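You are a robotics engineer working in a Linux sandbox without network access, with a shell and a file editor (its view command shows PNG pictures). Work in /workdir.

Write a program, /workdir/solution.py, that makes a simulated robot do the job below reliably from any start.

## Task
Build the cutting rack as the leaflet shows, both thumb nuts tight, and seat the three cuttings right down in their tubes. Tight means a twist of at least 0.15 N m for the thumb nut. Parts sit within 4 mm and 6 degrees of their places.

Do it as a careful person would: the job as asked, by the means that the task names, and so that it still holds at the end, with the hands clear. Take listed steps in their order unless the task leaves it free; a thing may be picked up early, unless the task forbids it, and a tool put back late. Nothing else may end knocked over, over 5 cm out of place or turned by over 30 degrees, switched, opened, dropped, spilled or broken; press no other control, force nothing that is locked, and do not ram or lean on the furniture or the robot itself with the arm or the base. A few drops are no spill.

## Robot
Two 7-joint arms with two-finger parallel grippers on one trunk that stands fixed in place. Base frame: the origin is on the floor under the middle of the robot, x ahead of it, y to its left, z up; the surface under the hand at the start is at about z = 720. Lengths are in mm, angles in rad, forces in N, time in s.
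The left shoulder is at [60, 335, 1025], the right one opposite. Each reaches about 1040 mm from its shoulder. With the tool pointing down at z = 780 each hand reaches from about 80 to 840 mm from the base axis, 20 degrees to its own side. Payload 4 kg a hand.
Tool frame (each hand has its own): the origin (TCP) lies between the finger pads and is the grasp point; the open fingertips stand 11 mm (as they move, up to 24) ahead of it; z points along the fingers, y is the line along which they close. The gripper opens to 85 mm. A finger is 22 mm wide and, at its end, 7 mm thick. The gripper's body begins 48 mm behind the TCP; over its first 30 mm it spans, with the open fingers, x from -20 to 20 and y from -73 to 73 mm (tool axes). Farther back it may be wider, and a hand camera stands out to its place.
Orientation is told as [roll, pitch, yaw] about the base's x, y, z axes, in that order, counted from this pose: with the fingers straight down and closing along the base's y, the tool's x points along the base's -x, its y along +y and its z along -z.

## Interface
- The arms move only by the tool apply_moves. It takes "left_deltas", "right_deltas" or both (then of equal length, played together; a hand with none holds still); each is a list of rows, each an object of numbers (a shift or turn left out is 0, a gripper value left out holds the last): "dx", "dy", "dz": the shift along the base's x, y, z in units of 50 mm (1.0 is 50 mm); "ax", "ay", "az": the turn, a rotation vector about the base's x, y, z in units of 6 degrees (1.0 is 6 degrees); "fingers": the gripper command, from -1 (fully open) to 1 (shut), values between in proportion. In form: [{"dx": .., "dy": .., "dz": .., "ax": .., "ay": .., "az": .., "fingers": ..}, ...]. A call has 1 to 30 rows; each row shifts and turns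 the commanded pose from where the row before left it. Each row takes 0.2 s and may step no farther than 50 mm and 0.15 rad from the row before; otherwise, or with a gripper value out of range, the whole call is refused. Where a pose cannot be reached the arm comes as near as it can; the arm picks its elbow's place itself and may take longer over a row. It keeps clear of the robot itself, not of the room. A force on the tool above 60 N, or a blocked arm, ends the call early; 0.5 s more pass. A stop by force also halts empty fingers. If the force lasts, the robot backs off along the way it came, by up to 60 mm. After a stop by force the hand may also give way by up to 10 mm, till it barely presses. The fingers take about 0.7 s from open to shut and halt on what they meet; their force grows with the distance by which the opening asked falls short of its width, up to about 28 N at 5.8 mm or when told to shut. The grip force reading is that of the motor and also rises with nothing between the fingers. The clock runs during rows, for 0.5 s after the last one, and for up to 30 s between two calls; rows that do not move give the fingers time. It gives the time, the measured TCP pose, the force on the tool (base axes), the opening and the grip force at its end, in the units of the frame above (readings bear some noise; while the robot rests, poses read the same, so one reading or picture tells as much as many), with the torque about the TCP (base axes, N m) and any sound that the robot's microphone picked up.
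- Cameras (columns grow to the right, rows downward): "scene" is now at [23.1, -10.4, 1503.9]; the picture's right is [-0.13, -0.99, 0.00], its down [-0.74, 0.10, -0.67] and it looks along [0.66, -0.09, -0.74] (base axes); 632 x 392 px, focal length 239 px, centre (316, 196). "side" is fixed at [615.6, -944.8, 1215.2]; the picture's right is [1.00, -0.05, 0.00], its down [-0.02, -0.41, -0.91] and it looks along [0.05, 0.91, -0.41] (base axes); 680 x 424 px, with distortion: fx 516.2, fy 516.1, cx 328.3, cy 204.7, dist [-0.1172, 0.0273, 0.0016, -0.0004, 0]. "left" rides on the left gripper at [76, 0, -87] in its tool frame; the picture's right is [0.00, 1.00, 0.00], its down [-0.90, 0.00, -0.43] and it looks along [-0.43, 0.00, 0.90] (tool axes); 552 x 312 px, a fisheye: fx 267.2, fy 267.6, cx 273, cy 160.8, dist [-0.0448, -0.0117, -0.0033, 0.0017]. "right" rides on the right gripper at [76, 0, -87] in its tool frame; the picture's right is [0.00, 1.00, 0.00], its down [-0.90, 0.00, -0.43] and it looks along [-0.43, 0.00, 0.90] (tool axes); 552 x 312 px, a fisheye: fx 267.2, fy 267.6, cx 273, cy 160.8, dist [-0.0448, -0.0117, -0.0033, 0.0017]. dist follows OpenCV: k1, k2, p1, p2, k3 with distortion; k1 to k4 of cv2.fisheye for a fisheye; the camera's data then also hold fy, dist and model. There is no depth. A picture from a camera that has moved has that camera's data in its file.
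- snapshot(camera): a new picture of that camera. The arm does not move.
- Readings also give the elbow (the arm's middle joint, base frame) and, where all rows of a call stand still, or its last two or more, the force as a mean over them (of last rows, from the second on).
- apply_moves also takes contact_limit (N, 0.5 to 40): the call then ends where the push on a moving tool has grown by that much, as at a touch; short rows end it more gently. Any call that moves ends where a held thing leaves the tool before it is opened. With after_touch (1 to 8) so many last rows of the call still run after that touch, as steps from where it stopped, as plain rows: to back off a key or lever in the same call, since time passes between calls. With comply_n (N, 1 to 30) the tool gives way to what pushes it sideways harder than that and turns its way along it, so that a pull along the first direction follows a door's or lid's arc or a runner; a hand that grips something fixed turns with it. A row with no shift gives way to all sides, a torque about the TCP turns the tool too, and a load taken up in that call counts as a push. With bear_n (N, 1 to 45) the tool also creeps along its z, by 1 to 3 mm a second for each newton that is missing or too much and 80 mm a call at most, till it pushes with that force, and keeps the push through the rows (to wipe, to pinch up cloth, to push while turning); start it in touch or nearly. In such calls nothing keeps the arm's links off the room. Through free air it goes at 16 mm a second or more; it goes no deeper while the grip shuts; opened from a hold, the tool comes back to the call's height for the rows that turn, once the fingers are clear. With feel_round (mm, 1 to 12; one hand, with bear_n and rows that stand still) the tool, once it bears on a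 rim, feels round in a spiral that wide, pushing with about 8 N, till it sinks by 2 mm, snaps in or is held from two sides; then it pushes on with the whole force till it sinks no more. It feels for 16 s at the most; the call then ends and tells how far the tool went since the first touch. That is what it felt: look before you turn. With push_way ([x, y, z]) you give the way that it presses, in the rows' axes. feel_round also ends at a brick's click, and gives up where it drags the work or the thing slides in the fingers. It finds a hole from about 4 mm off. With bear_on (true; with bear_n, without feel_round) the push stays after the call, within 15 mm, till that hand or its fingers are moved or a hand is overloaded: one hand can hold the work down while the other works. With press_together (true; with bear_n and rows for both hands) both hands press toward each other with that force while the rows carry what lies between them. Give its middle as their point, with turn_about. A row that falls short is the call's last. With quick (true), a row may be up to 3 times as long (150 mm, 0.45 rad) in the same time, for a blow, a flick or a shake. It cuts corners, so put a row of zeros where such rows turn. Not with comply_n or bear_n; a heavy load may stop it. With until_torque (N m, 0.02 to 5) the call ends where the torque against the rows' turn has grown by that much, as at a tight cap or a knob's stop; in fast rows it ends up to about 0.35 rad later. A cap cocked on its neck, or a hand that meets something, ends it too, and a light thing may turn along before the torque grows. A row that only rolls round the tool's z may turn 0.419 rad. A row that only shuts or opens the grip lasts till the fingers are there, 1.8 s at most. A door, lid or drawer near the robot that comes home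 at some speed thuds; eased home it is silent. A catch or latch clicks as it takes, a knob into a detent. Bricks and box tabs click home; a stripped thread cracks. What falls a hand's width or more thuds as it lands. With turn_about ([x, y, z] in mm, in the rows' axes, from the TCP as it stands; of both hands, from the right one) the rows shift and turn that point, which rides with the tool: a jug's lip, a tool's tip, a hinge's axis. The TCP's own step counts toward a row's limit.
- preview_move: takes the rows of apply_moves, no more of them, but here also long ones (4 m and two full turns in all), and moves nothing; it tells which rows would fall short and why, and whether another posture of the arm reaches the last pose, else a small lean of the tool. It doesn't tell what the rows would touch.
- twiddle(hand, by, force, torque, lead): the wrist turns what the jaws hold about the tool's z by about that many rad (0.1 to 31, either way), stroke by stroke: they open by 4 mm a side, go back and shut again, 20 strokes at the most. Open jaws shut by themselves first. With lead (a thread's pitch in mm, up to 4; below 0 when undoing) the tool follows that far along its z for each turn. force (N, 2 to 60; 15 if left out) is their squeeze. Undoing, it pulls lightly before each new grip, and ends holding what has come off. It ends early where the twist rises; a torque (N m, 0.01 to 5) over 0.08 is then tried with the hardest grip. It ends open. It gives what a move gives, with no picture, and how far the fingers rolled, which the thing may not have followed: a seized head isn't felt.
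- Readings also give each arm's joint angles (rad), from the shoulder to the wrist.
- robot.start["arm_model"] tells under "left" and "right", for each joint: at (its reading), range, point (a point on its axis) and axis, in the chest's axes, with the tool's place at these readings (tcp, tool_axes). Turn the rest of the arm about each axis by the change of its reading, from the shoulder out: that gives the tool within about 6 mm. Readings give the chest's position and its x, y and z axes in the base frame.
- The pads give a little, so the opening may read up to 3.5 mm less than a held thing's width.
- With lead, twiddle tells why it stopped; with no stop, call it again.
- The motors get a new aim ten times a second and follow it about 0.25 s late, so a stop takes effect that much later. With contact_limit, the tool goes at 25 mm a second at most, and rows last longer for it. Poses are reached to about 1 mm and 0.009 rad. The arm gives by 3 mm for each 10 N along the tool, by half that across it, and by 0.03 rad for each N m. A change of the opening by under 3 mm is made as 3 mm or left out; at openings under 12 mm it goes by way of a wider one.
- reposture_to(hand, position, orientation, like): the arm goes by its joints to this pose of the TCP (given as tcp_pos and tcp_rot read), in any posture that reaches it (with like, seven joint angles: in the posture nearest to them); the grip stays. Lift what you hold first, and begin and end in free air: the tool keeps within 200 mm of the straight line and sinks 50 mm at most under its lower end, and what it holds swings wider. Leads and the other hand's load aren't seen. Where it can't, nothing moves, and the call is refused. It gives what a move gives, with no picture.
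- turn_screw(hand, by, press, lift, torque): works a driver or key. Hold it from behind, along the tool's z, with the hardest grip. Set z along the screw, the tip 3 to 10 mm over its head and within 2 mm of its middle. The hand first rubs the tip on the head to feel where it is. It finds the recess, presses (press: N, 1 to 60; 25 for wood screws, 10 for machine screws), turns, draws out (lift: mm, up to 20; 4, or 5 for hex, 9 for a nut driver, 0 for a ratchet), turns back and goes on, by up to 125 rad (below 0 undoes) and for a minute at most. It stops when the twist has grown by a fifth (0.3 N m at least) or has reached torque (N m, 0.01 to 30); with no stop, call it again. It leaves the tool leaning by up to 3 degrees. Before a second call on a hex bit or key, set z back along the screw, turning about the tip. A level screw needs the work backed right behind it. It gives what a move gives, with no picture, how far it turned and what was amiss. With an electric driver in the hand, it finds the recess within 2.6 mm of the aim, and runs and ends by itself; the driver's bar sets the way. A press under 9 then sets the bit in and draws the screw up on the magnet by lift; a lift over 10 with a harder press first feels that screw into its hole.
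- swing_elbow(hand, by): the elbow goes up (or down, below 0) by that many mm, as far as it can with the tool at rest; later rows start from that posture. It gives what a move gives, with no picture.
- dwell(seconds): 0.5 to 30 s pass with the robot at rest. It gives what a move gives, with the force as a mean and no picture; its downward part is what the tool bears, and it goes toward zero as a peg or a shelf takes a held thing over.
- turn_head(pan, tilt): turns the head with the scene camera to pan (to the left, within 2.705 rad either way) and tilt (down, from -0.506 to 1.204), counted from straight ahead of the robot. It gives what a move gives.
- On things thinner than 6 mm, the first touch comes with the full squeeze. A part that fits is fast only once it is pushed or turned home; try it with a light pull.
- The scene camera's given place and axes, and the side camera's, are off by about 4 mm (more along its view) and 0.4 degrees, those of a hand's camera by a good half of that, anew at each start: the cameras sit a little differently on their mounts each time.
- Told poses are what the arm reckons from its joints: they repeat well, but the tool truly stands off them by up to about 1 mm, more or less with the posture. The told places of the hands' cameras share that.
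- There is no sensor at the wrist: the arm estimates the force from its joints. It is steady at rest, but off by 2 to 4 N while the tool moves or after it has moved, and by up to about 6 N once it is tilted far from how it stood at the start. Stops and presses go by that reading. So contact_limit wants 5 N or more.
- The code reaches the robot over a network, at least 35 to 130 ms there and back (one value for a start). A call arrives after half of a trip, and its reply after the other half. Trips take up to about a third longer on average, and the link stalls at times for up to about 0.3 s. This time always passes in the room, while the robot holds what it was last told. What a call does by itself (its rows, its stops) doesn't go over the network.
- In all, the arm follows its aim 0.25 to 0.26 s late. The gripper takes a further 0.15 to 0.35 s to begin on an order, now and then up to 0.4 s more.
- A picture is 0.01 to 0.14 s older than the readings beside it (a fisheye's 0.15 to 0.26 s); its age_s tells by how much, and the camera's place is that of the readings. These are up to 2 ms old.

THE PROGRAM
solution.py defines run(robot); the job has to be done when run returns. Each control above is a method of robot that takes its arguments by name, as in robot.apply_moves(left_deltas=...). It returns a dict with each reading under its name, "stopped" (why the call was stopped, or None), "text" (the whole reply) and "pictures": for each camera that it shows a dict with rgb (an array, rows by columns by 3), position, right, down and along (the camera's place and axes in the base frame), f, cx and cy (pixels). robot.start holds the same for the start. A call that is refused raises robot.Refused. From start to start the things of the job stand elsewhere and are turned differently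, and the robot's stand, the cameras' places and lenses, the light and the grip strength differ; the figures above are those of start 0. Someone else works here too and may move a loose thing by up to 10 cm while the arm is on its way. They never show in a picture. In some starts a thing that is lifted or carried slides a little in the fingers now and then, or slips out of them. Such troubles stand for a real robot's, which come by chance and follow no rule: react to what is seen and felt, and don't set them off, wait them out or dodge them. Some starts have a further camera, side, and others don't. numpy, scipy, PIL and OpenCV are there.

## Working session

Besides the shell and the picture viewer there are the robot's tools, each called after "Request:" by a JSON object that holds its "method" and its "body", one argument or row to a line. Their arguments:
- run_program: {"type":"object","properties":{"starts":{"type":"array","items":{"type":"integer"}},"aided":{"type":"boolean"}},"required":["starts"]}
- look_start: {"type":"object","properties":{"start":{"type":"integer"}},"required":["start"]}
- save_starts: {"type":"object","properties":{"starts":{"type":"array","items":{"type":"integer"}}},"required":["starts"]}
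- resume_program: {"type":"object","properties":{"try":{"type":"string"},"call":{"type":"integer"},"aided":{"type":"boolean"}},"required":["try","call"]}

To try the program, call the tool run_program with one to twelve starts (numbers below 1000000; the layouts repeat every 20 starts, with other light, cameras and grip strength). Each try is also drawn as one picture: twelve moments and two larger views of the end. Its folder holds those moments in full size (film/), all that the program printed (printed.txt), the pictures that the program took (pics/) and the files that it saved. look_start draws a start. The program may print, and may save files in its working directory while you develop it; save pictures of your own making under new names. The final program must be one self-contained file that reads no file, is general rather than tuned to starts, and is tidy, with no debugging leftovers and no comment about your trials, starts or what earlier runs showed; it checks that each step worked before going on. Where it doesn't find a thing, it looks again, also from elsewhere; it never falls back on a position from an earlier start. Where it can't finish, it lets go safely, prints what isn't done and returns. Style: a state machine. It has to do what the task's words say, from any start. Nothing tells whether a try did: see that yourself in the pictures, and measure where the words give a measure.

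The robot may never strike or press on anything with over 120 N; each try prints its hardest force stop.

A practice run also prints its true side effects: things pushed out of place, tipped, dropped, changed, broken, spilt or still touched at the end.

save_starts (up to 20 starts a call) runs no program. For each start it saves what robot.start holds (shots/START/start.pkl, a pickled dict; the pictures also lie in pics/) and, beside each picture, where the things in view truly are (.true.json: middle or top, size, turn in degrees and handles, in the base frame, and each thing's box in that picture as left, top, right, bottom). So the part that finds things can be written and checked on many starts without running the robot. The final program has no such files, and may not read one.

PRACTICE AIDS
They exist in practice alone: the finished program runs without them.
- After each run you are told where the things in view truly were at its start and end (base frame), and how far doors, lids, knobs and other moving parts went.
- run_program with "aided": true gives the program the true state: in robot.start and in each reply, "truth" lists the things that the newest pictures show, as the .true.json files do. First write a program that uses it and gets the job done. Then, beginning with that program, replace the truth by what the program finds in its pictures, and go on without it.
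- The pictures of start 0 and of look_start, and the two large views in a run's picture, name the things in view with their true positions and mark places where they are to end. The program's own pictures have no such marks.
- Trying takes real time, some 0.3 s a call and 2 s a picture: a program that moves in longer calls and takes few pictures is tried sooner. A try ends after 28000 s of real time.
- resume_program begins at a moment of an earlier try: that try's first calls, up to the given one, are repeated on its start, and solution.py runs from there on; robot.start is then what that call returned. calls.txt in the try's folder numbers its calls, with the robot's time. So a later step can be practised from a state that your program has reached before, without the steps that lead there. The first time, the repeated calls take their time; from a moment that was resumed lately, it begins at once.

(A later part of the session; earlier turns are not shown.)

```bash
cd /workdir && cat src/g_job.py
```

```text
# ------------------------------------------------------------------- the job

# Viewpoints: the TCP's place from the base or from a part, and the tool's forward lean.
SURVEYS = ([(-130, y, 210, 0.6) for y in (-250, 0, 250)],
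           [(-40, y, 190, 0.5) for y in (-330, -110, 110, 300)],
           [(-190, y, 150, 0.7) for y in (-330, -110, 110, 300)])
CLOSE_VIEWPOINTS = [(-30, -90, 65, 0.6), (-100, 0, 50, 1.1), (-30, 90, 65, 0.6)]
LEAFLET_VIEWPOINTS = [(130, -40, 170, 1.35), (170, -90, 160, 1.3), (60, 0, 170, 1.5), (150, 90, 170, 1.35)]
RACK_VIEWPOINTS = [(-110, y, 200, 0.6) for y in (-70, 70)]
INSPECTION_VIEWPOINTS = [(-105, -45, 140, 1.3), (-90, 45, 160, 1.15)]

# How far a guessed pose may be off, usually and at worst: three shifts and three turns.
NEARBY = np.array([[3, 3, 1.5, 0.04, 0.04, 0.05], [9, 9, 1.5, 0.04, 0.04, 0.15]])
SEATED = np.array([[1.5, 1.5, 2, 0.03, 0.03, 0.03], [4.5, 4.5, 6, 0.09, 0.09, 0.09]])
IN_HAND = np.array([[2.5, 0.5, 2, 0.02, 0.09, 0.015], [5.5, 0.7, 5.5, 0.025, 0.35, 0.025]])
IN_MORTISE = np.array([0.5, 0.5, 0.1, 0.005, 0.003, 0.01])

TRIES_PER_STEP = 12


def misfit(kind, pose, goal):
    """How far a part is from a goal pose: sideways, upward and in angle."""
    offset = apply(pose, kind.model.centre) - apply(goal, kind.model.centre)
    twist = 0 if kind.round else nearest_angle(2 * heading(inverse(goal) @ pose), 0) / 2
    return norm(offset[:2]), offset[2], np.hypot(norm(swing(pose[:3, 2], goal[:3, 2])), twist)


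def sits_at(kind, pose, goal):
    return pose is not None and (np.abs(misfit(kind, pose, goal)) < kind.tolerance).all()


def deep_in(kind, pose, goal):
    """Whether a part is so far into its seat that drawing it out could lift the rack."""
    sideways, upward, _ = misfit(kind, pose, goal)
    return sideways < 10 and upward < kind.entry - 22


def tool_for(kind, held, tool, goal):
    """The tool pose nearest to the given one that brings the held part to a goal."""
    pose = tool @ held
    pose = turn(swing(pose[:3, 2], goal[:3, 2])) @ pose
    if not kind.round:
        pose = pose @ turn(-nearest_angle(2 * heading(inverse(goal) @ pose), 0) / 2 * Z)
    return placed(pose, goal[:3, 3]) @ inverse(held)


class Job:
    """The state machine. Each state is a method that returns the next state."""

    def __init__(self, robot):
        self.hands = [Hand(robot, "right"), Hand(robot, "left")]
        self.hand = None  # the hand at work; the other one is parked
        self.scene = Scene()
        self.steps = []
        self.seated = {}  # step: its part
        self.tight = set()
        self.turned = Counter()  # step: how far its nut has been spun
        self.setbacks = Counter()
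        self.searches = 0  # for the part that is lost
        self.step = self.part = self.plan = None
        self.held = None  # the carried part's pose in the tool frame
        self.goal = None  # where the carried part is to go

    def run(self):
        state = self.get_ready
        while state:
            try:
                state = state()
            except Setback as setback:
                state = self.recover(state, setback)
        self.report()

    # ---- moving

    def use(self, hand):
        if self.hand not in (None, hand):
            self.go_to(PARKED)
        self.hand = hand

    def load(self):
        """Points of the carried part in the tool frame, and what is in the way of it and of the hand."""
        if self.held is None:
            return np.zeros((0, 3)), self.scene.obstacles()
        return self.part.kind.model.cloud(self.held), self.scene.obstacles(self.part)

    def route_to(self, goal):
        return route(self.hand, goal, *self.load())

    def go_to(self, station):
        hand = self.hand
        if not hand.is_at(station):
            if not hand.is_at(station_for(hand.pose)):
                hand.move(self.route_to(hand.pose_at(station_for(hand.pose))), exact=False)
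            hand.reposture(station)

    def can_reach(self, *goals):
        """Whether the hand gets through some poses, if need be after a fresh start from a station."""
        hand, station = self.hand, station_for(goals[0])
        bent_down = station is LEVEL and self.held is None and hand.joints[5] > 0
        if not bent_down and hand.reaches(*goals):
            return True
        self.go_to(station)
        return hand.reaches(*goals)

    def travel(self, goal, exact=True):
        self.can_reach(goal)
        self.hand.move(self.route_to(goal), exact=exact)

    def back_off(self):
        self.hand.move([self.hand.within_reach(self.hand.pose @ shift(z=-STANDOFF))], 15)

    def let_go(self, width):
        hand = self.hand
        if self.held is not None:
            self.part.pose, self.held = hand.pose @ self.held, None
        hand.set_fingers(roomy_opening(hand.pose, width, self.scene.obstacles(self.part)))
        self.back_off()

    def reach_in(self, tool):
        """Brings the open fingers from the standoff to a tool pose, stopping at any touch."""
        self.hand.move([self.hand.within_reach(tool @ shift(z=10 - STANDOFF))])
        for _ in range(2):
            self.hand.creep(tool)
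            if norm((self.hand.pose - tool)[:3, 3]) < 2.5:
                return
        self.back_off()
        raise Setback("something is in the way of the fingers")

    # ---- seeing

    def look_from(self, viewpoint, anchor=None):
        """A view from beside an anchor, or the base, with the hand on that side unless a part is being carried."""
        if anchor is None:
            base = self.scene.base if self.scene.base is not None else shift(*WORK_AREA.mean(0) + [-30, 0, 30])
            position = anchor = apply(base, viewpoint[:3])
        else:
            position = anchor + viewpoint[:3]
        if self.held is None:
            self.use(self.hands[int(anchor[1] > 60)])
            self.hand.set_fingers(FULL_OPENING)
        tool = tool_pose(position, -viewpoint[3] * Y, np.pi)
        lift, = least_lifts(self.hand, [tool], *self.load())
        self.travel(shift(z=lift) @ tool, exact=False)
        return self.hand.look()

    def look_over(self, viewpoints):
        return [self.look_from(point) for point in viewpoints[::-1 if self.hand is self.hands[1] else 1]]

    def sight_part(self, part, guesses, views, spreads, **options):
        """Locates a part near one of some guessed poses, or farther off if it fits clearly better there; else None."""
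        kind, blockers, fits = part.kind, self.scene.obstacles(part), []
        for guess in guesses:
            for spread, bonus in zip(spreads, (0.08, 0)):
                pose, support = locate(kind.model, guess, views, spread, blockers, kind.gains, **options)
                fits.append((support + bonus, pose if support > kind.least_support else None))
        pose = max(fits, key=lambda fit: fit[0])[1]
        if pose is not None and kind is TUBE and part.strayed:
            for_it, against = (mouth_evidence(way, views[0], blockers) for way in (pose, pose @ END_FOR_END))
            if against > for_it + 0.05:
                return pose @ END_FOR_END
        return pose

    def sight_held(self, view):
        tool, spreads = self.hand.pose, [np.minimum(IN_HAND[0], self.part.kind.leeway_held), IN_HAND[1]]
        return self.sight_part(self.part, [tool @ self.held], [view], spreads, axes=tool, pivot=apply(tool, 15 * Z))

    def sight_seated(self, part, guesses, views):
        return self.sight_part(part, guesses, views, [np.minimum(SEATED[0], part.kind.leeway), SEATED[1]])

    def sight_base(self, views, blockers=()):
        """The base's pose as the views show it, going by all the wooden parts of the rack; else None."""
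        wood = [step for step in self.seated if step.kind in (UPRIGHT, RAIL)]
        blockers = [*blockers, *((step.kind.model, part.pose) for step, part in self.seated.items() if step not in wood)]
        pose, support = locate(rack_after(wood).model, self.scene.base, views, FIXED, blockers, pivot=self.scene.base[:3, 3])
        return pose if support > BASE.least_support else None

    def stud_offset(self, base, view, blockers):
        """How far the studs that the step's part goes over stand off their places, on average."""
        offsets = []
        for step, part in self.seated.items():
            if step.kind is UPRIGHT and abs(step.seat[1] - self.step.seat[1]) < 100:
                seat = self.seat_of(step, base)
                others = [item for item in self.scene.obstacles(part) if item[1] is not self.part.pose]
                pose, _ = locate(UPRIGHT.model, seat, [view], IN_MORTISE, others + blockers, pivot=seat[:3, 3])
                offsets.append(apply(pose, 77 * Z) - apply(seat, 77 * Z))
        return np.mean(offsets, 0) * [1, 1, 0]

    def seat(self):
        return self.seat_of(self.step, self.scene.base)

    def seat_of(self, step, base):
        """Where a step's part goes; a nut that is not yet tight stands higher."""
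        return base @ shift(*step.seat) @ shift(z=NUT_TRAVEL * (step.kind is NUT and step not in self.tight))

    # ---- states

    def get_ready(self):
        for hand in self.hands:
            hand.look()
            hand.reposture(PARKED)
        return self.survey

    def survey(self):
        """Looks for the base and the parts, from other places while something is missing."""
        for viewpoints in SURVEYS:
            views = self.look_over(viewpoints)
            if self.scene.base is None:
                self.scene.find_base(views)
            if self.scene.base is not None:
                self.scene.find_supplied(views)
            if not self.scene.missing():
                break
        if self.scene.base is None:
            raise Setback("the rack's base is not in sight")
        return self.read_leaflet

    def read_leaflet(self):
        for viewpoint in LEAFLET_VIEWPOINTS:
            colours = colours_on_leaflet(self.look_from(viewpoint))
            if colours:
                self.steps = assembly_steps(colours)
                return self.choose
        raise Setback("the leaflet can't be read")

    def choose(self):
        """Takes up the first open step, with a lost part for it or else the nearest one."""
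        self.step = next(iter(self.open_steps()), None)
        self.part = self.seated.get(self.step)
        if self.step is None:
            return self.inspect
        if self.part:
            return self.fasten
        spare = [part for part in self.scene.parts if part.kind is self.step.kind and part not in self.seated.values()]
        self.part = min(spare, key=lambda part: 0 if part.pose is None else norm((part.pose - self.seat())[:3, 3]))
        return self.seek if self.part.pose is None else self.plan_move

    def seek(self):
        """Looks over the table for a lost part, from other places after each failure."""
        part = self.part
        views = self.look_over(SURVEYS[self.searches % len(SURVEYS)])
        self.searches += 1
        self.scene.follow_rack(views, rack_after(self.seated))
        guesses = [pose for pose in (self.seat(), part.home) if pose is not None]
        finds = self.scene.find_fallen(part.kind, views, part.last_seen, np.inf, guesses)
        if max(map(part.promise, finds), default=0) < LEAST_PROMISE:
            raise Setback("the part is not in sight")
        part.pose = max(finds, key=part.promise)[1]
        return self.study

    def study(self):
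        """Makes out from close by how a part lies."""
        part, lead = self.part, self.part.pose
        centre = apply(lead, part.kind.model.centre)
        views = [self.look_from(point, centre) for point in CLOSE_VIEWPOINTS]
        part.pose = None
        finds = self.scene.find_fallen(part.kind, views, centre, part.kind.model.radius / 2 + 20, [lead])
        if not finds or finds[0][0] < LEAST_SCORE:
            part.false_leads.append(centre)
            raise Setback("a closer look does not show the part")
        part.pose, part.false_leads = finds[0][1], []
        return self.verify if sits_at(part.kind, part.pose, self.seat()) else self.plan_move

    def plan_move(self):
        """Plans to take the part to its seat or, failing that, to lay it down in a handier pose."""
        part, kind, obstacles = self.part, self.part.kind, self.scene.obstacles(self.part)
        for _ in range(8):
            self.plan = plan = (
                plan_transfer(self.hands, kind, kind.holds, part.pose, self.seat(), obstacles)
                or plan_laying(self.hands, kind, part.pose, self.scene.free_spots(part), self.seat(), obstacles))
            if not plan:
                break
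            self.use(plan.hand)
            if station_for(plan.pick) is LEVEL:
                self.go_to(LEVEL)
            if self.can_reach(plan.pick, plan.place):
                return self.approach
            plan.hand.ruled_out.append(plan.place if plan.hand.reaches(plan.pick) else plan.pick)
        return self.nudge

    def nudge(self):
        """Drags a part that can't be taken hold of toward the open."""
        part, pose = self.part, self.part.pose
        plan = plan_nudge(self.hands, part.kind, pose, self.scene.free_spots(part)[0], self.scene.obstacles(part))
        if plan:
            hand, tool, way = plan
            self.use(hand)
            hand.set_fingers(0)
            self.travel(shift(z=30) @ tool)
            hand.creep(shift(z=-6) @ tool)
            hand.wipe(way)
            hand.move([shift(z=40) @ hand.pose], 15)
        part.lose(pose)
        raise Setback("there is no room to take hold of the part")

    def approach(self):
        """Stops short of the part and looks whether it is still where it was seen."""
        part, plan = self.part, self.plan
        self.hand.set_fingers(roomy_opening(plan.pick, plan.grasp.width, self.scene.obstacles(part)))
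        self.travel(plan.pick @ shift(z=-STANDOFF))
        part.pose = self.sight_part(part, [plan.start], [self.hand.look()], np.minimum(NEARBY, part.kind.leeway))
        if part.pose is None:
            part.lose(plan.start)
            raise Setback("the part is not where it was seen")
        sideways, upward, angle = misfit(part.kind, part.pose, plan.start)
        if np.hypot(sideways, upward) > 5 or angle > 0.12:
            raise Setback("the part lies a little differently")
        return self.pick

    def pick(self):
        hand, part, plan = self.hand, self.part, self.plan
        grip = apply(inverse(plan.start) @ plan.pick, 15 * Z)
        before, after = apply(plan.start, grip), apply(part.pose, grip)
        self.reach_in(shift(*after - before) @ turn(rotation_between(plan.start, part.pose) * Z, before) @ plan.pick)
        hand.set_fingers(0)
        slack = min(4, part.kind.slack + self.setbacks[self.step] / 3)
        if not hand.holding or not -4 < hand.opening - plan.grasp.width < slack:
            width = hand.opening
            hand.ruled_out.append(plan.pick)
            self.let_go(plan.grasp.width)
            if part.strayed:
                part.lose(plan.start)
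            raise Setback(f"the fingers shut at {width} mm")
        self.held, self.goal, self.searches = inverse(plan.pick) @ plan.start, plan.goal, 0
        if not sits_at(part.kind, plan.goal, self.seat()):
            return self.lay_down
        return self.insert if deep_in(part.kind, part.pose, plan.goal) else self.align

    def align(self):
        """Sees the held part and the rack in one picture and brings the part over its seat."""
        hand, kind = self.hand, self.part.kind
        tool = tool_for(kind, self.held, self.plan.place, self.goal)
        aside = kind.aside + 10 * (self.setbacks[self.step] % 3)
        for _ in range(3):
            self.travel(shift(-aside, 0, kind.entry + 22) @ tool)
            view = hand.look()
            pose = self.sight_held(view)
            base = None if pose is None else self.sight_base([view], [(kind.model, pose)])
            if base is None:
                raise Setback("the part and the rack can't both be made out")
            self.held, self.goal = inverse(hand.pose) @ pose, self.seat_of(self.step, base)
            if kind in (RAIL, NUT):
                self.goal = shift(*self.stud_offset(base, view, [(kind.model, pose)])) @ self.goal
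            before, tool = tool, tool_for(kind, self.held, tool, self.goal)
            if np.isinf(hand.strain(tool)) or room_at(tool, hand.opening, PLAYS[-1], self.scene.obstacles(self.part)) < -1:
                return self.put_back
            if norm(rotation_between(before, tool)) < 0.04:
                break
        hand.move([shift(z=kind.entry + height) @ tool for height in (22, 12)], 20)
        return self.insert

    def reorient(self):
        """Looks for the rack from higher up, with the part in hand."""
        self.scene.follow_rack(self.look_over(RACK_VIEWPOINTS), rack_after(self.seated))
        self.goal = self.seat()
        return self.align

    def insert(self):
        """Lowers the part by touch and lets go only once it is down, or too far in to be drawn out."""
        hand, kind = self.hand, self.part.kind
        tool = tool_for(kind, self.held, hand.pose, self.goal)
        over = shift(z=min(kind.entry, (hand.pose - tool)[2, 3]) + 3) @ tool
        hand.creep(over, shift(z=-3) @ tool, force=kind.push)
        if (hand.pose - tool)[2, 3] > kind.snag:
            hand.feel_down()
            if kind.tolerance[1] < (hand.pose - tool)[2, 3] < kind.entry / 2:
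                hand.creep(shift(z=-3) @ tool, force=kind.push)
        pose = self.sight_held(hand.look())
        if pose is not None:
            self.held = inverse(hand.pose) @ pose
        pose = hand.pose @ self.held
        if not sits_at(kind, pose, self.goal) and not deep_in(kind, pose, self.goal):
            hand.move([shift(z=kind.entry + 12 - (hand.pose - tool)[2, 3]) @ hand.pose], 10)
            raise Setback("the part does not go in")
        self.let_go(hand.opening)
        return self.verify

    def verify(self):
        part, view = self.part, self.hand.look()
        base = self.sight_base([view], [(part.kind.model, part.pose)])
        seat = self.seat() if base is None else self.seat_of(self.step, base)
        part.pose = self.sight_seated(part, [seat, part.pose], [view])
        if not sits_at(part.kind, part.pose, seat):
            if part.pose is None or not deep_in(part.kind, part.pose, seat):
                part.lose(seat)
            raise Setback("the part does not sit in its place")
        self.seated[self.step] = part
        if part.kind is not NUT:
            part.pose = self.seat()
        for hand in self.hands:
            hand.ruled_out.clear()
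        return self.choose

    def fasten(self):
        """Spins the nut down the length of its thread, then tightens it."""
        nut = self.part
        hand, tool = plan_turning(self.hands, [*apply(nut.pose, 10 * Z)[:2], apply(self.scene.base, self.step.seat)[2] + 10])
        self.use(hand)
        hand.set_fingers(40)
        self.travel(tool @ shift(z=-STANDOFF))
        if not sits_at(NUT, self.sight_seated(nut, [nut.pose], [hand.look()]), nut.pose):
            del self.seated[self.step]
            nut.lose(nut.pose)
            raise Setback("the nut is not on its stud")
        self.reach_in(tool)
        for _ in range(5):
            reply = hand.call("twiddle", hand=hand.name, by=8, force=15, torque=1.6 * TIGHT, lead=THREAD_PITCH)
            self.turned[self.step] += reply["fingers rolled"]
            hand.move([tool], 5)
            if reply["stopped"]:
                break
        twist = hand.tighten(tool)
        hand.set_fingers(45)
        self.back_off()
        if twist < TIGHT:
            raise Setback(f"the nut has only stood up to {twist:.2f} N m")
        if self.turned[self.step] < 0.6 * 2 * np.pi * NUT_TRAVEL / THREAD_PITCH:
            raise Setback("the nut jams before it is down")
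        print(f"{self.step.name}: stands up to {twist:.2f} N m")
        self.tight.add(self.step)
        nut.pose = shift(z=-NUT_TRAVEL) @ nut.pose
        return self.choose

    def lay_down(self):
        """Sets the held part down by touch, outside the rack."""
        self.travel(shift(z=self.part.kind.stand + 25) @ self.plan.place)
        self.hand.creep(shift(z=-8) @ self.plan.place)
        self.let_go(self.hand.opening)
        return self.choose

    def put_back(self):
        """Finds a place for a part that can't be fitted as it is held: its holder, or a free spot."""
        hand, part, obstacles = self.hand, self.part, self.scene.obstacles(self.part)
        self.setbacks[self.step] += 1
        spots, grasp = self.scene.free_spots(part), Grasp(inverse(self.held), hand.opening, 0)
        for goal in [part.home] * (part.home is not None) + list(layings(part.kind, spots, obstacles)):
            tools, strains = stances(hand, part.kind, goal, [grasp], obstacles)
            _, tool = best_stance(tools[0], strains[0], grasp.width, obstacles)
            if tool is not None:
                break
        else:
            tool = placed(self.plan.pick, spots[0])
            tool = shift(z=spots[0][2] - apply(tool @ self.held, part.kind.skin)[:, 2].min()) @ tool
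        self.plan = self.plan._replace(place=tool)
        return self.lay_down

    def inspect(self):
        """Looks at the finished rack from the front; a cutting that has risen or tipped is seated anew."""
        views = [self.look_from(point) for point in INSPECTION_VIEWPOINTS]
        base = self.sight_base(views)
        for step, part in list(self.seated.items()):
            seat = self.seat_of(step, self.scene.base if base is None else base)
            pose = self.sight_seated(part, [seat], views)
            if step.kind in CUTTINGS.values() and not sits_at(step.kind, pose, seat):
                self.step = step
                part.lose(seat)
                del self.seated[step]
                raise Setback("the part no longer sits in its place")
        return self.retire

    def retire(self):
        if self.held is not None and self.hand.holding:
            self.put_back()()
        if self.hand:
            self.go_to(PARKED)
        return None

    # ---- when a check fails

    def recover(self, state, setback):
        print(f"{self.step.name if self.step else 'preparing'}: {setback}")
        self.setbacks[self.step] += 1
        if self.held is not None and not self.hand.holding:
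            self.part.lose(self.hand.pose @ self.held)
            self.held = None
        if self.step not in self.seated:
            self.tight.discard(self.step)
        if state == self.retire:
            return None
        if self.setbacks[self.step] >= TRIES_PER_STEP:
            return self.retire
        if self.held is not None:
            remedies = (self.put_back, self.align, self.reorient, self.align)
            return self.put_back if state == self.lay_down else remedies[self.setbacks[self.step] % 4]
        return self.choose if self.steps else self.survey

    def open_steps(self):
        return [step for step in self.steps if step not in (self.tight if step.kind is NUT else self.seated)]

    def report(self):
        if not self.steps:
            print("Not done: the whole job.")
        elif self.open_steps():
            print("Not done:", ", ".join(step.name for step in self.open_steps()) + ".")
        else:
            print("The rack is built, both nuts are tight and the cuttings are seated.")


def run(robot):
    Job(robot).run()
```

```bash
cd /workdir && cat src/f_scene.py src/z_dev.py; cat ed.py lg.sh st.sh mk.sh
```

```text
# --------------------------------------------------------------------- scene

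FIXED = np.array([2, 2, 1.2, 0.003, 0.003, 0.005])  # how far the rack may be off its known pose
LEAST_SCORE = 0.3
LEAST_SUPPLY_SCORE = 0.35
LEAST_PROMISE = 0.12  # from here on a find is worth a closer look


class Part:
    def __init__(self, kind):
        self.kind = kind
        self.pose = None  # None while its whereabouts are unknown
        self.home = None  # its pose as supplied
        self.last_seen = WORK_AREA.mean(0)
        self.strayed = False
        self.false_leads = []  # places where a closer look did not find it

    def lose(self, pose):
        self.pose, self.last_seen, self.strayed = None, apply(pose, self.kind.model.centre), True

    def promise(self, find):
        """A find's score, with more trust in what is near where the part was lost and has not misled before."""
        score, centre = find[0], apply(find[1], self.kind.model.centre)
        doubts = sum(norm(centre - place) < 20 for place in self.false_leads)
        return score * 0.7 ** doubts * np.exp(-norm((centre - self.last_seen)[:2]) / 600)


class Scene:
    """What is known to be on the table."""

    def __init__(self):
        self.base = None
        self.fixtures = []
        self.parts = [Part(kind) for kind, count in SUPPLY.items() for _ in range(count)]

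    def missing(self):
        return [part for part in self.parts if part.pose is None]

    def obstacles(self, without=None):
        return self.fixtures + [(part.kind.model, part.pose) for part in self.parts
                                if part.pose is not None and part is not without]

    def board_points(self, margin=0.0):
        model, pose = self.fixtures[0]
        points = WORK_AREA + BOARD_THICKNESS * Z
        return points[model.distance(apply(inverse(pose), points) * [1, 1, 0] - Z) < margin]

    def resting_places(self):
        """Points on the table round the board, on the board, on the base and on the rail."""
        places = [self.board_points(35) - BOARD_THICKNESS * Z]
        for model, pose in self.fixtures[:2] + [item for item in self.obstacles() if item[0] is RAIL.model]:
            top = WORK_AREA * [1, 1, 0] + apply(pose, model.corners)[:, 2].max() * Z
            places.append(top[model.distance(apply(inverse(pose), top - 2 * Z)) < 0])
        places = np.concatenate(places)
        covered = [model.distance(apply(inverse(pose), places + 4 * Z)) < 0 for model, pose in self.fixtures[:2]]
        return places[~np.any(covered, 0)]

    def free_spots(self, part):
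        """Places on the board with room round them, near the robot and the rack, best first."""
        points = self.board_points(-0.5)[::7]
        room = np.min([model.distance(apply(inverse(pose), points + 5 * Z)) for model, pose in self.obstacles(part)[1:]], 0)
        room = np.minimum(room, points[:, 0] - points[:, 0].min() + 10)
        merit = np.minimum(room, 70) - 0.15 * np.maximum(points[:, 0] - 660, 0) - 0.03 * np.abs(points[:, 1])
        spots = []
        for _ in range(3):
            spots.append(points[merit.argmax()])
            merit[norm(points - spots[-1]) < 70] = -np.inf
        return spots

    def classify(self, views):
        for view in views:
            view.classify((self.board_points(-0.5) if self.fixtures else WORK_AREA)[::3], self.obstacles()[1:])

    def find_rack(self, views, rack):
        """The pose of the base under the rack as far as it is built, level on the board; or None."""
        self.classify(views)
        found = search(rack, views, [shift(z=BASE.stand)], WORK_AREA + BOARD_THICKNESS * Z)
        if found and found[0][0] > 0.45:
            return placed(turn(nearest_angle(2 * heading(found[0][1]), 0) / 2 * Z), found[0][1][:3, 3])
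        return None

    def find_base(self, views):
        self.base = self.find_rack(views, BASE)
        if self.base is not None:
            self.fixtures = [(BASE.holder, self.base @ shift(z=-BASE.stand)), (BASE.model, self.base)]

    def follow_rack(self, views, rack):
        """If the rack is no longer where it was, takes the board to have been moved with all that is on it."""
        in_place = locate(rack.model, self.base, views, FIXED)[1] > 0.55
        found = None if in_place else self.find_rack(views, rack)
        if found is not None:
            change = found @ inverse(self.base)
            self.base, self.fixtures = found, [(model, change @ pose) for model, pose in self.fixtures]
            for part in self.parts:
                part.pose, part.home = (pose if pose is None else change @ pose for pose in (part.pose, part.home))
                part.last_seen = apply(change, part.last_seen)

    def find_supplied(self, views):
        """Looks for the missing parts as they are supplied, standing on the board or in holders."""
        self.classify(views)
        for kind in SUPPLY:
            wanted = [part for part in self.missing() if part.kind is kind]
            finds = search(kind, views, [shift(z=kind.stand)], self.board_points(), self.obstacles()) if wanted else []
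            if kind.holder:
                finds = [self.refit_with_holder(kind, views, *find) for find in finds[:6]]
            for score, pose in sorted(finds, key=lambda find: -find[0]):
                if wanted and score > LEAST_SUPPLY_SCORE and self.has_room(kind, pose):
                    part = wanted.pop()
                    part.pose = part.home = pose
                    if kind.holder:
                        self.fixtures.append((kind.holder, pose @ shift(z=-kind.stand)))

    def refit_with_holder(self, kind, views, score, pose):
        """A find's score and pose, taking the edges of the holder under it into account."""
        both = Model.joined([(kind.model, np.eye(4)), (kind.holder, shift(z=-kind.stand))])
        facing = self.base if kind.round else turn(heading(pose) * Z)
        pose, support = locate(both, placed(facing, pose[:3, 3]), views, (4, 4, 1, 0.005, 0.005, 0.03), self.obstacles())
        return np.sqrt(score * support), pose

    def find_fallen(self, kind, views, around, within, guesses):
        """The poses in which a part may lie near a place, as (score, pose), best first."""
        self.classify(views)
        places = self.resting_places()
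        places = places[norm((places - around)[:, :2]) < within]
        finds = search(kind, views, kind.rests + kind.props, places, self.obstacles(), guesses, leaning=True)
        return [(score, pose) for score, pose in finds if self.has_room(kind, pose)]

    def has_room(self, kind, pose):
        """Whether a pose keeps off the known parts, but for what goes through their holes."""
        return all((part.kind.model.distance(apply(inverse(part.pose) @ pose, kind.inside)) < 0).mean()
                   < (0.05 if part.kind is kind else 0.5) for part in self.parts if part.pose is not None)


# ---- practice harness (not part of the final program)
import pickle, time, traceback, builtins
np.set_printoptions(precision=1, suppress=True, linewidth=200)
_LOG = open("log.txt", "w")
_S = dict(t=0.0, truth=None, views=[], tag="", job=None)
def _log(*a): builtins.print(f"{_S['t']:6.1f}", *a, file=_LOG, flush=True)
def print(*a): builtins.print(*a); _log("PRINT", *a)
def _fmt(T): return "None" if T is None else f"{T[:3,3]} rot {np.degrees(Rotation.from_matrix(T[:3,:3]).as_rotvec())}"
_NAMES = {"base": "rack base", "upright": "upright", "rail": "rail", "thumb nut": "nut", "tube": "rooting", "green cutting": "ivy", "pink cutting": "nerve", "yellow cutting": "peper"}
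def _true(kind, pose):
    if not _S["truth"] or pose is None: return ""
    c = apply(pose, kind.model.centre)
    ts = [t for t in _S["truth"] if _NAMES[kind.name] in t["name"]]
    if not ts: return "TRUE none"
    t = min(ts, key=lambda t: norm(np.array(t["centre"]) - c))
    return f"TRUE {t['centre']} err {c - t['centre']} yaw {t['yaw']} tilt {t['tilt']}"
_call = Hand.call
def _call2(self, control, **kw):
    t = time.time(); r = _call(self, control, **kw); _S["t"] = r["time"]
    if r.get("truth"): _S["truth"] = r["truth"]
    rows = kw.get(self.name + "_deltas")
    extra = {k: v for k, v in kw.items() if not k.endswith("_deltas") and k not in ("like", "hand")}
    notes = [l[:110] for l in r["text"].split("\n") if "out of reach" in l or "went since" in l or "rolled" in l or "sound" in l or "heard" in l]
    _log("   ", self.name[0], control[:7], len(rows or []), extra or "", "->", self.pose[:3, 3], f"f{np.round(self.pose[:3,2]*100).astype(int)} y{yaw_of(self.pose):.2f} j{np.round(self.joints,1)} e{np.round(r[self.name+'_elbow']).astype(int)} w{self.opening} F", r[self.name + "_contact_force"], (r["stopped"] or "")[:140], *notes)
    return r
Hand.call = _call2
_tighten = Hand.tighten
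def _tighten2(self, tool):
    seen = []
    sf = Hand.set_fingers
    def spy(s, o):
        b = s.torque; sf(s, o)
        if o > 0: seen.append(round(float((s.torque - b) @ tool[:3, 2]), 2))
    Hand.set_fingers = spy
    try: return _tighten(self, tool)
    finally: Hand.set_fingers = sf; _log("      TWISTS", seen)
Hand.tighten = _tighten2
_follow = Hand.follow
def _follow2(self, poses, stride, **o):
    s = _follow(self, poses, stride, **o)
    if 'contact_limit' not in o and (norm((self.pose - poses[-1])[:3, 3]) > 3 or norm(rotation_between(self.pose, poses[-1])) > 0.03): _log("      MISS", (self.pose - poses[-1])[:3, 3], np.degrees(rotation_between(poses[-1], self.pose)))
    return s
Hand.follow = _follow2
_reaches = Hand.reaches
def _reaches2(self, *goals):
    got = {}
    class Spy:
        def preview_move(s, **kw):
            got.update(robot.preview_move(**kw)); return got
    robot, self.robot = self.robot, Spy()
    try: ok = _reaches(self, *goals)
    finally: self.robot = robot
    if not ok: _log("      NOREACH", self.name[0], *[g[:3, 3] for g in goals], got["text"][:200].replace("\n", "|"))
    return ok
Hand.reaches = _reaches2
_look = Hand.look
def _look2(self):
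    got = {}
    class Spy:
        def snapshot(s, **kw):
            got.update(robot.snapshot(**kw)); return got
    robot, self.robot = self.robot, Spy()
    try: v = _look(self)
    finally: self.robot = robot
    if got.get("truth"): _S["truth"] = got["truth"]
    j = _S["job"]; p = dict(got["pictures"][self.name]); p["rgb"] = cv2.imencode(".png", np.asarray(p["rgb"]))[1]
    v.index = len(_S["views"])
    _S["views"].append(dict(tag=_S["tag"], step=j.step and j.step.name, hand=self.name, pic=p, cam=v.pose, tool=self.pose, opening=self.opening, truth=_S["truth"], t=_S["t"], held=j.held, base=j.scene.base,
        parts=[(q.kind.name, q.pose) for q in j.scene.parts], holders=[T for m, T in j.scene.fixtures], fits=[]))
    _log("    look", v.index, f"mount {self.mount_support:.2f}" if v.index < 6 else "")
    return v
Hand.look = _look2
_locate = locate
_Q = dict(on=False)
def locate(model, guess, views, spread, *a, **kw):
    pose, support = _locate(model, guess, views, spread, *a, **kw)
    if _Q["on"]:
        kind = next((k for k in SUPPLY if k.model is model), None)
        d = inverse(guess) @ pose
        _log("      fit", kind.name if kind else "rack", f"{support:.2f}", pose[:3, 3], "moved", (pose - guess)[:3, 3], np.degrees(rotation_between(guess, pose)), f"tilt {np.degrees(tilt_of(pose)):.1f}", _true(kind, pose) if kind else "")
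        for v in views: _S["views"][v.index]["fits"].append((kind.name if kind else "rack", guess, pose, support, np.array(spread)))
    return pose, support
def _loud(name):
    f = getattr(Job, name)
    def g(self, *a, **kw):
        _Q["on"] = True
        try: return f(self, *a, **kw)
        finally: _Q["on"] = False
    setattr(Job, name, g)
for _n in ("sight_part", "sight_base", "stud_offset"): _loud(_n)
_search = search
def search(kind, views, rests, *a, **kw):
    t = time.time(); f = _search(kind, views, rests, *a, **kw)
    _log("      search", kind.name, len(rests), f"{time.time()-t:.1f}s", "; ".join(f"{s:.2f} {np.round(apply(p, kind.model.centre)).astype(int)} t{np.degrees(tilt_of(p)):.0f}" for s, p in f[:4]), _true(kind, f[0][1]) if f else "")
    return f
def _state(name):
    f = getattr(Job, name)
    def g(self):
        _S["tag"] = name; _log(name.upper(), self.step.name if self.step else "")
        r = f(self)
        if name == "plan_move" and self.plan: _log("      plan", self.plan.hand.name, f"{self.plan.cost:.2f}", self.plan.pick[:3, 3], np.round(self.plan.pick[:3, 2] * 100), self.plan.place[:3, 3], np.round(self.plan.place[:3, 2] * 100), "w", self.plan.grasp.width, "goal", self.plan.goal[:3, 3], "ruled out", [len(h.ruled_out) for h in self.hands])
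        if name == "read_leaflet": _log("      ", [s.name for s in self.steps[-3:]])
        return r
    setattr(Job, name, g)
for _n in "get_ready survey seek study nudge read_leaflet plan_move approach pick align reorient insert verify fasten lay_down put_back inspect retire".split(): _state(_n)
def run(robot):
    job = _S["job"] = Job(robot); t = time.time()
    try:
        if "dev_hook" in globals(): dev_hook(job, robot)
        job.run()
    except Exception:
        print(traceback.format_exc())
    finally:
        pickle.dump(_S["views"], open("views.pkl", "wb")); _log("real", round(time.time() - t), "cpu", round(time.process_time()))
def sub(p,a,b,n=1):
    s=open(p).read(); assert s.count(a)>=1,(p,a); assert n==0 or s.count(a)==n,(p,a,s.count(a)); open(p,'w').write(s.replace(a,b))
def between(p,a,b,new):
    s=open(p).read(); i=s.index(a); j=s.index(b,i) if b else len(s); open(p,'w').write(s[:i]+new+s[j:])
A,K,V,H,P,S,J,D=['/workdir/src/'+n+'.py' for n in 'a_geometry b_kit c_vision d_hands e_planning f_scene g_job z_dev'.split()]
#!/bin/bash
# lg.sh run t0 t1 : compact log
awk -v a=$2 -v b=$3 '$1+0>=a && $1+0<=b' runs/$1/log.txt | grep -v " look " | sed -E "s/apply_m//; s/\{'contact_limit': ([0-9.]+)\}/L\1/; s/\{'bear_n.*\} ->/FEEL ->/; s/twiddle.*->/twiddle/; s/stopped in row ([0-9]+) \([a-z]+ hand\)/STOP\1/; s/ +/ /g; s/\[ /[/g; s/the (right|left) tool went since the first touch/WENT/" | cut -c1-${W:-165}
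#!/bin/bash
# st.sh run [t0 t1] : states, prints, searches, plans
awk -v a=${2:-0} -v b=${3:-99999} '$1+0>=a && $1+0<=b' runs/$1/log.txt | grep -E "PRINT|NOREACH|search|plan |MISS|NUDGE|LAY_DOWN|PUT_BACK|SEEK|STUDY|VERIFY" | sed -E "s/ +/ /g; s/\[ /[/g; s/\. / /g; s/\.\]/]/g" | cut -c1-${W:-230}
#!/bin/bash
# mk.sh [dev [hook]] : builds solution.py
cd /workdir
if [ "$1" = dev ]; then cat src/[a-y]*.py src/z_dev.py $2 > solution.py; else cat src/[a-y]*.py > solution.py; fi
python3 -c "import ast;ast.parse(open('solution.py').read())" && wc -l solution.py
```

```bash
cd /workdir && cat src/c_vision.py
```

```text
# -------------------------------------------------------------------- vision

WORK_AREA = lattice((270, 570, 0), (3, 3, 1)) + [750, -50, TABLE_HEIGHT]
NOISE = np.random.default_rng(0).standard_normal((2000, 6))


def colour_mix(gains):
    """From red, green and blue to brightness and two colour differences."""
    mix = np.array([[0.3, 1.5, 0.5], [0.5, -1.5, 0.5], [0.2, 0.0, -1.0]])
    return (mix * [gains[0], gains[1], 1.0]).astype(np.float32)


def edge_strength(contrast):
    return contrast ** 2 / (contrast ** 2 + 0.1 ** 2)


def camera_pose(picture):
    pose = shift(*picture["position"])
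    pose[:3, :3] = Rotation.from_matrix(np.c_[picture["right"], picture["down"], picture["along"]]).as_matrix()
    return pose


class View:
    """A hand camera's picture, with the camera's pose and what stands in its way."""

    def __init__(self, picture, pose, blockers=()):
        self.rgb = np.asarray(picture["rgb"])
        self.pose, self.eye = pose, pose[:3, 3]
        self.focal = np.array([picture["f"], picture["fy"]])
        self.centre = np.array([picture["cx"], picture["cy"]])
        self.bulge = [*picture["dist"][::-1], 1.0]
        self.blockers = list(blockers)
        self.light = cv2.GaussianBlur((self.rgb.astype(np.float32) / 255) ** 2.2 + 0.008, (0, 0), 0.6)
        rows, columns = np.nonzero(cv2.blur(self.rgb.max(2), (5, 5)) > 25)
        lit = np.zeros(self.rgb.shape[:2], np.uint8)
        cv2.fillConvexPoly(lit, cv2.convexHull(np.c_[columns, rows].astype(np.int32)), 1)
        self.usable = ndimage.binary_erosion(lit, iterations=5).astype(np.float32)
        self.edge_maps, self.colours = {}, {}

    def project(self, points):
        local = (points - self.eye) @ self.pose[:3, :3]
        off_axis = np.maximum(np.hypot(local[..., 0], local[..., 1]), 1e-9)
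        angle = np.arctan2(off_axis, local[..., 2])
        bent = angle * np.polyval(self.bulge, np.minimum(angle, 1.3) ** 2)
        return self.centre + self.focal * local[..., :2] * (bent / off_axis)[..., None]

    def jacobian(self, points):
        """Pixels per mm along the base's axes, as points x 2 x 3."""
        steps = self.project(points[:, None] + 0.1 * np.eye(3)) - self.project(points)[:, None]
        return steps.transpose(0, 2, 1) / 0.1

    @staticmethod
    def read(image, pixels):
        """The image's values at the pixels, zero outside it."""
        flat = pixels.reshape(-1, 2).astype(np.float32)
        grid = np.pad(flat, ((0, 512 - len(flat) % 512), (0, 0))).reshape(-1, 512, 2)
        values = cv2.remap(image, grid, None, cv2.INTER_LINEAR).reshape(-1, *image.shape[2:])
        return values[:len(flat)].reshape(pixels.shape[:-1] + image.shape[2:])

    def sees(self, points, blockers=()):
        seen = self.read(self.usable, self.project(points)) > 0.99
        for model, pose in [*self.blockers, *blockers]:
            if seen.any():
                back = inverse(pose)
                seen[seen] = ~model.hides(apply(back, self.eye), apply(back, points[seen]), -0.5)
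        return seen

    def edge_map(self, gains):
        """Per pixel, (a, b, c): an edge with normal angle t scores (a + b cos 2t + c sin 2t) squared."""
        if gains not in self.edge_maps:
            channels = np.log(cv2.GaussianBlur(self.light, (0, 0), 0.7)) @ colour_mix(gains)
            down, right = np.gradient(channels, axis=(0, 1))
            xx, xy, yy = (right * right).sum(2), (right * down).sum(2), (down * down).sum(2)
            energy = xx + yy + 1e-9
            scale = np.sqrt(edge_strength(np.sqrt(energy))) * self.usable / (2 * energy)
            self.edge_maps[gains] = np.dstack([energy, xx - yy, 2 * xy]) * scale[..., None]
        return self.edge_maps[gains]

    def classify(self, board, blockers=()):
        """Works out how likely each pixel shows each colour.

        Points on the pale board are the reference: its hue is taken where it is not overexposed.
        """
        log = np.log(self.light)
        samples = self.read(log, self.project(board[self.sees(board + Z, blockers)]))
        if len(samples) < 30:
            samples = log.reshape(-1, 3)
        mid_tones = samples[np.argsort(np.abs(samples[:, 0] + 0.5))[:len(samples) // 8]]
        log = log - np.median(mid_tones - mid_tones[:, 2:], 0) - np.percentile(samples[:, 2], 85)
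        feature = np.dstack([log[..., 0] - log[..., 1], log[..., 2] - log[..., 1], log[..., 1]])
        density = {name: np.exp(-0.5 * (((feature - np.float32(mean)) / np.float32(deviation)) ** 2).sum(2))
                   / np.float32(np.prod(deviation)) for name, (mean, deviation) in COLOURS.items()}
        scale = self.usable / (sum(density.values()) + 0.3)
        self.colours = {name: image * scale for name, image in density.items()}


class Edges:
    """The edges of a model at a pose, as they should appear in a view."""

    def __init__(self, model, pose, view, blockers=()):
        index = model.edges_seen_from(apply(inverse(pose), view.eye))
        self.index = index = index[view.sees(apply(pose, model.points[index]), blockers)]
        self.view = view
        self.points = apply(pose, model.points[index])
        self.pixels = view.project(self.points)
        self.jacobian = view.jacobian(self.points)
        along = np.einsum("nij,nj->ni", self.jacobian, model.tangents[index] @ pose[:3, :3].T)
        self.along = unit(along)
        self.across = self.along[:, ::-1] * [1, -1]
        self.weights = np.minimum(norm(along) * model.lengths[index], 5.0)

    def motion(self, basis, pivot):
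        """Pixels per shift along and per turn about the basis's axes, as points x 2 x 6."""
        turning = np.cross((self.points - pivot)[:, None], self.jacobian)
        return np.concatenate([self.jacobian @ basis, turning @ basis], 2)

    def confirmed(self, changes, basis, pivot, gains):
        """For each small change of the pose, the length of the edges that the picture confirms."""
        some = slice(None, None, 1 + len(self.points) // 120)
        moved = np.tensordot(changes, self.motion(basis, pivot)[some], (1, 2))
        nx, ny = self.across[some].T
        values = self.view.read(self.view.edge_map(gains), self.pixels[some] + moved)
        response = values[..., 0] + values[..., 1] * (nx * nx - ny * ny) + values[..., 2] * 2 * nx * ny
        return response ** 2 @ self.weights[some] * some.step

    def steps_near(self, reach, gains):
        """Offsets across each edge at which the picture has a step, and their strengths."""
        offsets = np.arange(-reach - 1, reach + 1.01, 0.5)
        lines = self.pixels[:, None] + offsets[:, None] * self.across[:, None]
        profile = 1e-4 + sum(View.read(self.view.light, lines + side * self.along[:, None]) for side in (-1.2, 0, 1.2))
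        profile /= profile.mean(1, keepdims=True)
        slope = norm((profile[:, 2:] - profile[:, :-2]) @ colour_mix(gains))
        before, here, after = slope[:, :-2], slope[:, 1:-1], slope[:, 2:]
        peak = (here > before) & (here >= after)
        between = 0.25 * (before - after) / np.minimum(before - 2 * here + after, -1e-9)
        strength = edge_strength(here / profile[:, 2:-2].mean(2))
        return offsets[2:-2] + np.where(peak, between, 0), np.where(peak, strength, 0)


def locate(model, guess, views, spread, blockers=(), gains=(1, 1), axes=np.eye(4), pivot=None):
    """Moves a model from a guessed pose until its edges lie on those in the views.

    spread holds the standard deviations of the guess: shifts along the given
    axes, then turns about them through the pivot. Returns the pose and its
    support, the share of the model's visible edges that were found there.
    """
    pivot = apply(guess, model.centre) if pivot is None else pivot
    basis, spread = axes[:3, :3], np.array(spread, float)

    def changed(change):
        return shift(*basis @ change[:3]) @ turn(basis @ change[3:], pivot) @ guess

    sights = [Edges(model, guess, view, blockers) for view in views]
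    length = sum(edges.weights.sum() for edges in sights)
    if length < 15:
        return guess, 0.0
    trials = NOISE * spread * 1.3
    for narrowing in (0.3, 0.1, 0):
        score = sum(edges.confirmed(trials, basis, pivot, gains) for edges in sights) / length
        best = trials[np.argsort(0.008 * ((trials / spread) ** 2).sum(1) - score)[:20]]
        trials = np.repeat(best, 30, 0) + NOISE[:600] * spread * narrowing
    change, prior = best[0], np.diag(1 / spread ** 2)
    for blur in (1.6, 1.0, 0.7):
        sights = [Edges(model, changed(change), view, blockers) for view in views]
        rows = np.concatenate([np.einsum("ni,nij->nj", edges.across, edges.motion(basis, pivot + basis @ change[:3]))
                               for edges in sights])
        offsets, strengths = map(np.concatenate, zip(*(edges.steps_near(np.ceil(2.5 * blur), gains) for edges in sights)))
        weights = np.concatenate([edges.weights for edges in sights])
        step = np.zeros(6)
        for _ in range(8):
            match = strengths * np.exp(-0.5 * ((offsets - (rows @ step)[:, None]) / blur) ** 2)
            total = match.sum(1)
            aim = (match * offsets).sum(1) / np.maximum(total, 1e-9)
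            trust = weights / 6 * total / (total + 0.3) / blur ** 2
            step = np.linalg.solve(rows.T @ (rows * trust[:, None]) + prior, rows.T @ (trust * aim) - prior @ change)
        change = change + step
    found = (strengths * np.exp(-0.5 * (offsets - (rows @ step)[:, None]) ** 2)).max(1)
    return changed(change), float(weights @ found / max(weights.sum(), 40))


def true_mount(picture, told_mount, opening):
    """Where a hand's camera really sits in the tool frame, going by the pads in its picture."""
    view, pads = View(picture, told_mount), pad_marks(opening)
    starts = [shift(*step) for step in lattice((4, 4, 0), (4, 4, 1)) @ told_mount[:3, :3].T]
    fits = [locate(pads, start, [view], [3] * 3 + [0.0035] * 3, pivot=view.eye) for start in starts]
    pose, support = max(fits, key=lambda fit: fit[1])
    return inverse(pose) @ told_mount, support


def colour_share(kind, poses, views, maps, blockers):
    """For each pose, the share of the part's visible body that has its colours."""
    points = apply_each(poses, kind.inside)
    total, count = 0.0, 0.0
    for view, image in zip(views, maps):
        seen = view.sees(points.reshape(-1, 3), blockers).reshape(points.shape[:2])
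        total = total + (view.read(image, view.project(points)) * seen).sum(1)
        count = count + seen.sum(1)
    return total / np.maximum(count, 0.6 * len(kind.inside))


def unclaimed_colours(kind, view, known):
    """Per pixel, how likely it shows a part of this kind other than the known ones."""
    image = sum(view.colours[name] for name in kind.colours)
    for model, pose in known:
        if model is kind.model:
            corners = apply(pose, model.corners)[:, None] + 4 * np.r_[np.eye(3), -np.eye(3)]
            cv2.fillConvexPoly(image, cv2.convexHull(view.project(corners).reshape(-1, 2).astype(np.int32)), 0)
    return image


def terrain(obstacles, level=np.inf):
    """A map of the heights, one pixel per mm, of the table and of all that reaches down to a level."""
    heights = np.full((1600, 1200), TABLE_HEIGHT, np.float32)
    bodies = [apply(pose, solid.corners) for model, pose in obstacles for solid in model.solids]
    for corners in sorted(bodies, key=lambda corners: corners[:, 2].max()):
        if corners[:, 2].min() < level:
            outline = cv2.convexHull(np.round(corners[:, :2] + [0, 800]).astype(np.int32))
            cv2.fillConvexPoly(heights, outline, corners[:, 2].max())
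    return heights


def height_above(heights, points):
    """How far the lowest of some points is above a map of heights."""
    return (points[..., 2] - View.read(heights, points[..., :2] + [0, 800])).min(-1)


def settle(kind, guess, views, maps, blockers):
    """Leans and shifts a guessed pose until the part rests low on what is under it and lies on its colours."""
    centre = kind.model.centre
    heights = ndimage.minimum_filter(terrain(blockers, apply(guess, centre)[2] + 15), 3)
    spread = np.r_[5, 5, 5, np.minimum(12 * kind.swings, 0.25)]
    trials = NOISE[:400] * spread
    for narrowing in (0.5, 0.3, 0.2, 0.1, 0):
        changes = np.tile(np.eye(4), (len(trials), 1, 1))
        changes[:, :3, :3], changes[:, :3, 3] = Rotation.from_rotvec(trials[:, 3:]).as_matrix(), trials[:, :3]
        poses = guess @ shift(*centre) @ changes @ shift(*-centre)
        poses[:, 2, 3] -= height_above(heights, apply_each(poses, kind.skin))
        score = (colour_share(kind, poses, views, maps, blockers) - 0.01 * (poses[:, 2] @ [*centre, 1])
                 - 0.002 * ((trials / spread) ** 2).sum(1))
        best = np.argsort(-score)[:10]
        trials = np.repeat(trials[best], 15, 0) + NOISE[:150] * spread * narrowing
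    return poses[best[0]]


def seed_poses(kind, rest, floor, views, maps, blockers):
    """The places and headings at which a part in this rest covers more of its colours than lie round it."""
    centre = apply(rest, kind.model.centre)
    places = floor + centre[2] * Z
    colours = [view.read(cv2.GaussianBlur(image, (0, 0), 2), view.project(places)) for view, image in zip(views, maps)]
    places = places[np.max(colours, 0) > 0.25]
    if not len(places):
        return
    sights = [view.sees(places, blockers) for view in views]
    sizes = [int(4 * kind.model.radius * view.focal[0] / norm(places - view.eye).min()) for view in views]
    contrasts = [image - 0.7 * cv2.blur(image, (size, size)) for image, size in zip(maps, sizes)]
    upright = abs(rest[2, 2]) > 0.99
    turns = 1 if upright and kind.round else int(np.clip(kind.model.radius / 2, 12, 36)) * (1 if upright else 2)
    for angle in np.arange(turns) * (np.pi if upright else 2 * np.pi) / turns - np.pi / 2:
        pose = turn(angle * Z) @ shift(*-centre) @ rest
        points = places[:, None] + apply(pose, kind.inside[:24])
        share = sum(view.read(image, view.project(points)).mean(1) * seen
                    for view, image, seen in zip(views, contrasts, sights)) / (np.sum(sights, 0) + 0.3)
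        for _ in range(max(6, 40 // turns)):
            best = share.argmax()
            yield share[best], shift(*places[best]) @ pose
            share[norm(places - places[best]) < 10] = 0


def search(kind, views, rests, floor, blockers=(), guesses=(), leaning=False):
    """The likeliest poses of a part over any of the floor's points, as (score, pose), best first.

    rests are poses on a floor at height zero; a leaning part may be well off them.
    """
    maps = [unclaimed_colours(kind, view, blockers) for view in views]
    seeds = [(1.0, -1, guess) for guess in guesses]
    seeds += [(share, k, pose) for k, rest in enumerate(rests) for share, pose in seed_poses(kind, rest, floor, views, maps, blockers)]
    tried, fits = [], []
    for share, k, seed in sorted(seeds, key=lambda seed: -seed[0]):
        centre = apply(seed, kind.model.centre)
        alike = sum(k == other and norm(centre - place) < max(kind.model.radius / 2, 25) for other, place in tried)
        if share < 0.1 or alike >= (4 if leaning else 7) or len(tried) >= 30:
            continue
        tried.append((k, centre))
        starts = [(seed, (4, 4, 1, 0.02, 0.02, 0.07), np.eye(4))]
        if leaning:
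            leaned = settle(kind, seed, views, maps, blockers)
            starts.append((leaned, np.r_[2, 2, 2, 2 * kind.swings], leaned))
        for start, spread, axes in starts:
            pose, support = locate(kind.model, start, views, spread, blockers, kind.gains, axes)
            fits.append((support * np.sqrt(colour_share(kind, pose[None], views, maps, blockers)[0]), pose))
    distinct = []
    for score, pose in sorted(fits, key=lambda fit: -fit[0]):
        if all(kind.model.distance(apply(inverse(other) @ pose, kind.inside)).min() > 0 for _, other in distinct):
            distinct.append((score, pose))
    return distinct


def mouth_evidence(pose, view, blockers):
    """How much a view speaks for a tube's mouth being where a pose has it; negative if against."""
    rings = apply(pose, MOUTH + lattice((1, 1, 3), (1, 1, 0.75))[:, None])
    sight, pixels = view.eye - rings.mean((0, 1)), view.project(rings)
    across = unit(np.roll(pixels, 1, 1) - np.roll(pixels, -1, 1))[..., ::-1] * [1, -1]
    across *= max(2.5, 2.2 * view.focal[0] / norm(sight))
    seen = view.sees(apply(pose, MOUTH), blockers)
    inner, ring, outer = (view.read(np.log(view.light[..., 2]), pixels + side * across)[:, seen] for side in (-1, 0, 1))
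    gleam = np.clip(ring - np.maximum(inner, outer), -0.15, 0.3).sum(1).max() / max(seen.sum(), 20)
    return max(gleam, 0.03) - 0.13 * (unit(sight) @ pose[:3, 2] > 0.45 and seen.mean() > 0.4)


def colours_on_leaflet(view):
    """The cuttings' colours from left to right in the leaflet's view from above, or None."""
    log = np.log(view.light)
    paper = (log.min(2) > np.log(0.4) + np.percentile(log.min(2), 99)) & (log[..., 2] - log[..., 0] > -0.7)
    sheets, count = ndimage.label(ndimage.binary_closing(paper, iterations=1))
    if not count:
        return None
    sheet = sheets == 1 + np.bincount(sheets.ravel())[1:].argmax()
    log = log - np.median(log[sheet], 0)
    figures, count = ndimage.label(ndimage.binary_opening(ndimage.binary_fill_holes(sheet) & ~sheet))
    for label in range(1, count + 1):
        rows, columns = np.nonzero(figures == label)
        if len(rows) < 200:
            continue
        middle, size, angle = cv2.minAreaRect(np.c_[columns, rows].astype(np.float32))
        angle = np.radians(angle + 90 * (size[1] > size[0]))
        if len(rows) < 0.85 * size[0] * size[1] or not 1.9 < max(size) / min(size) < 4:
            continue
        along = np.array([np.cos(angle), np.sin(angle)])
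        along *= np.sign(along @ (Y @ view.pose[:3, :2]))
        order = []
        for y in POCKETS:
            spot = norm(np.c_[columns, rows] - middle - along * max(size) * y / 224) < 0.06 * max(size)
            pixels = log[rows[spot], columns[spot]]
            red, green, blue = pixels[pixels.sum(1) >= np.median(pixels.sum(1))].mean(0)
            order.append(min(INKS, key=lambda ink: norm(np.subtract(INKS[ink], (red - green, blue - green)))))
        if set(order) == set(INKS):
            return order
    return None
```

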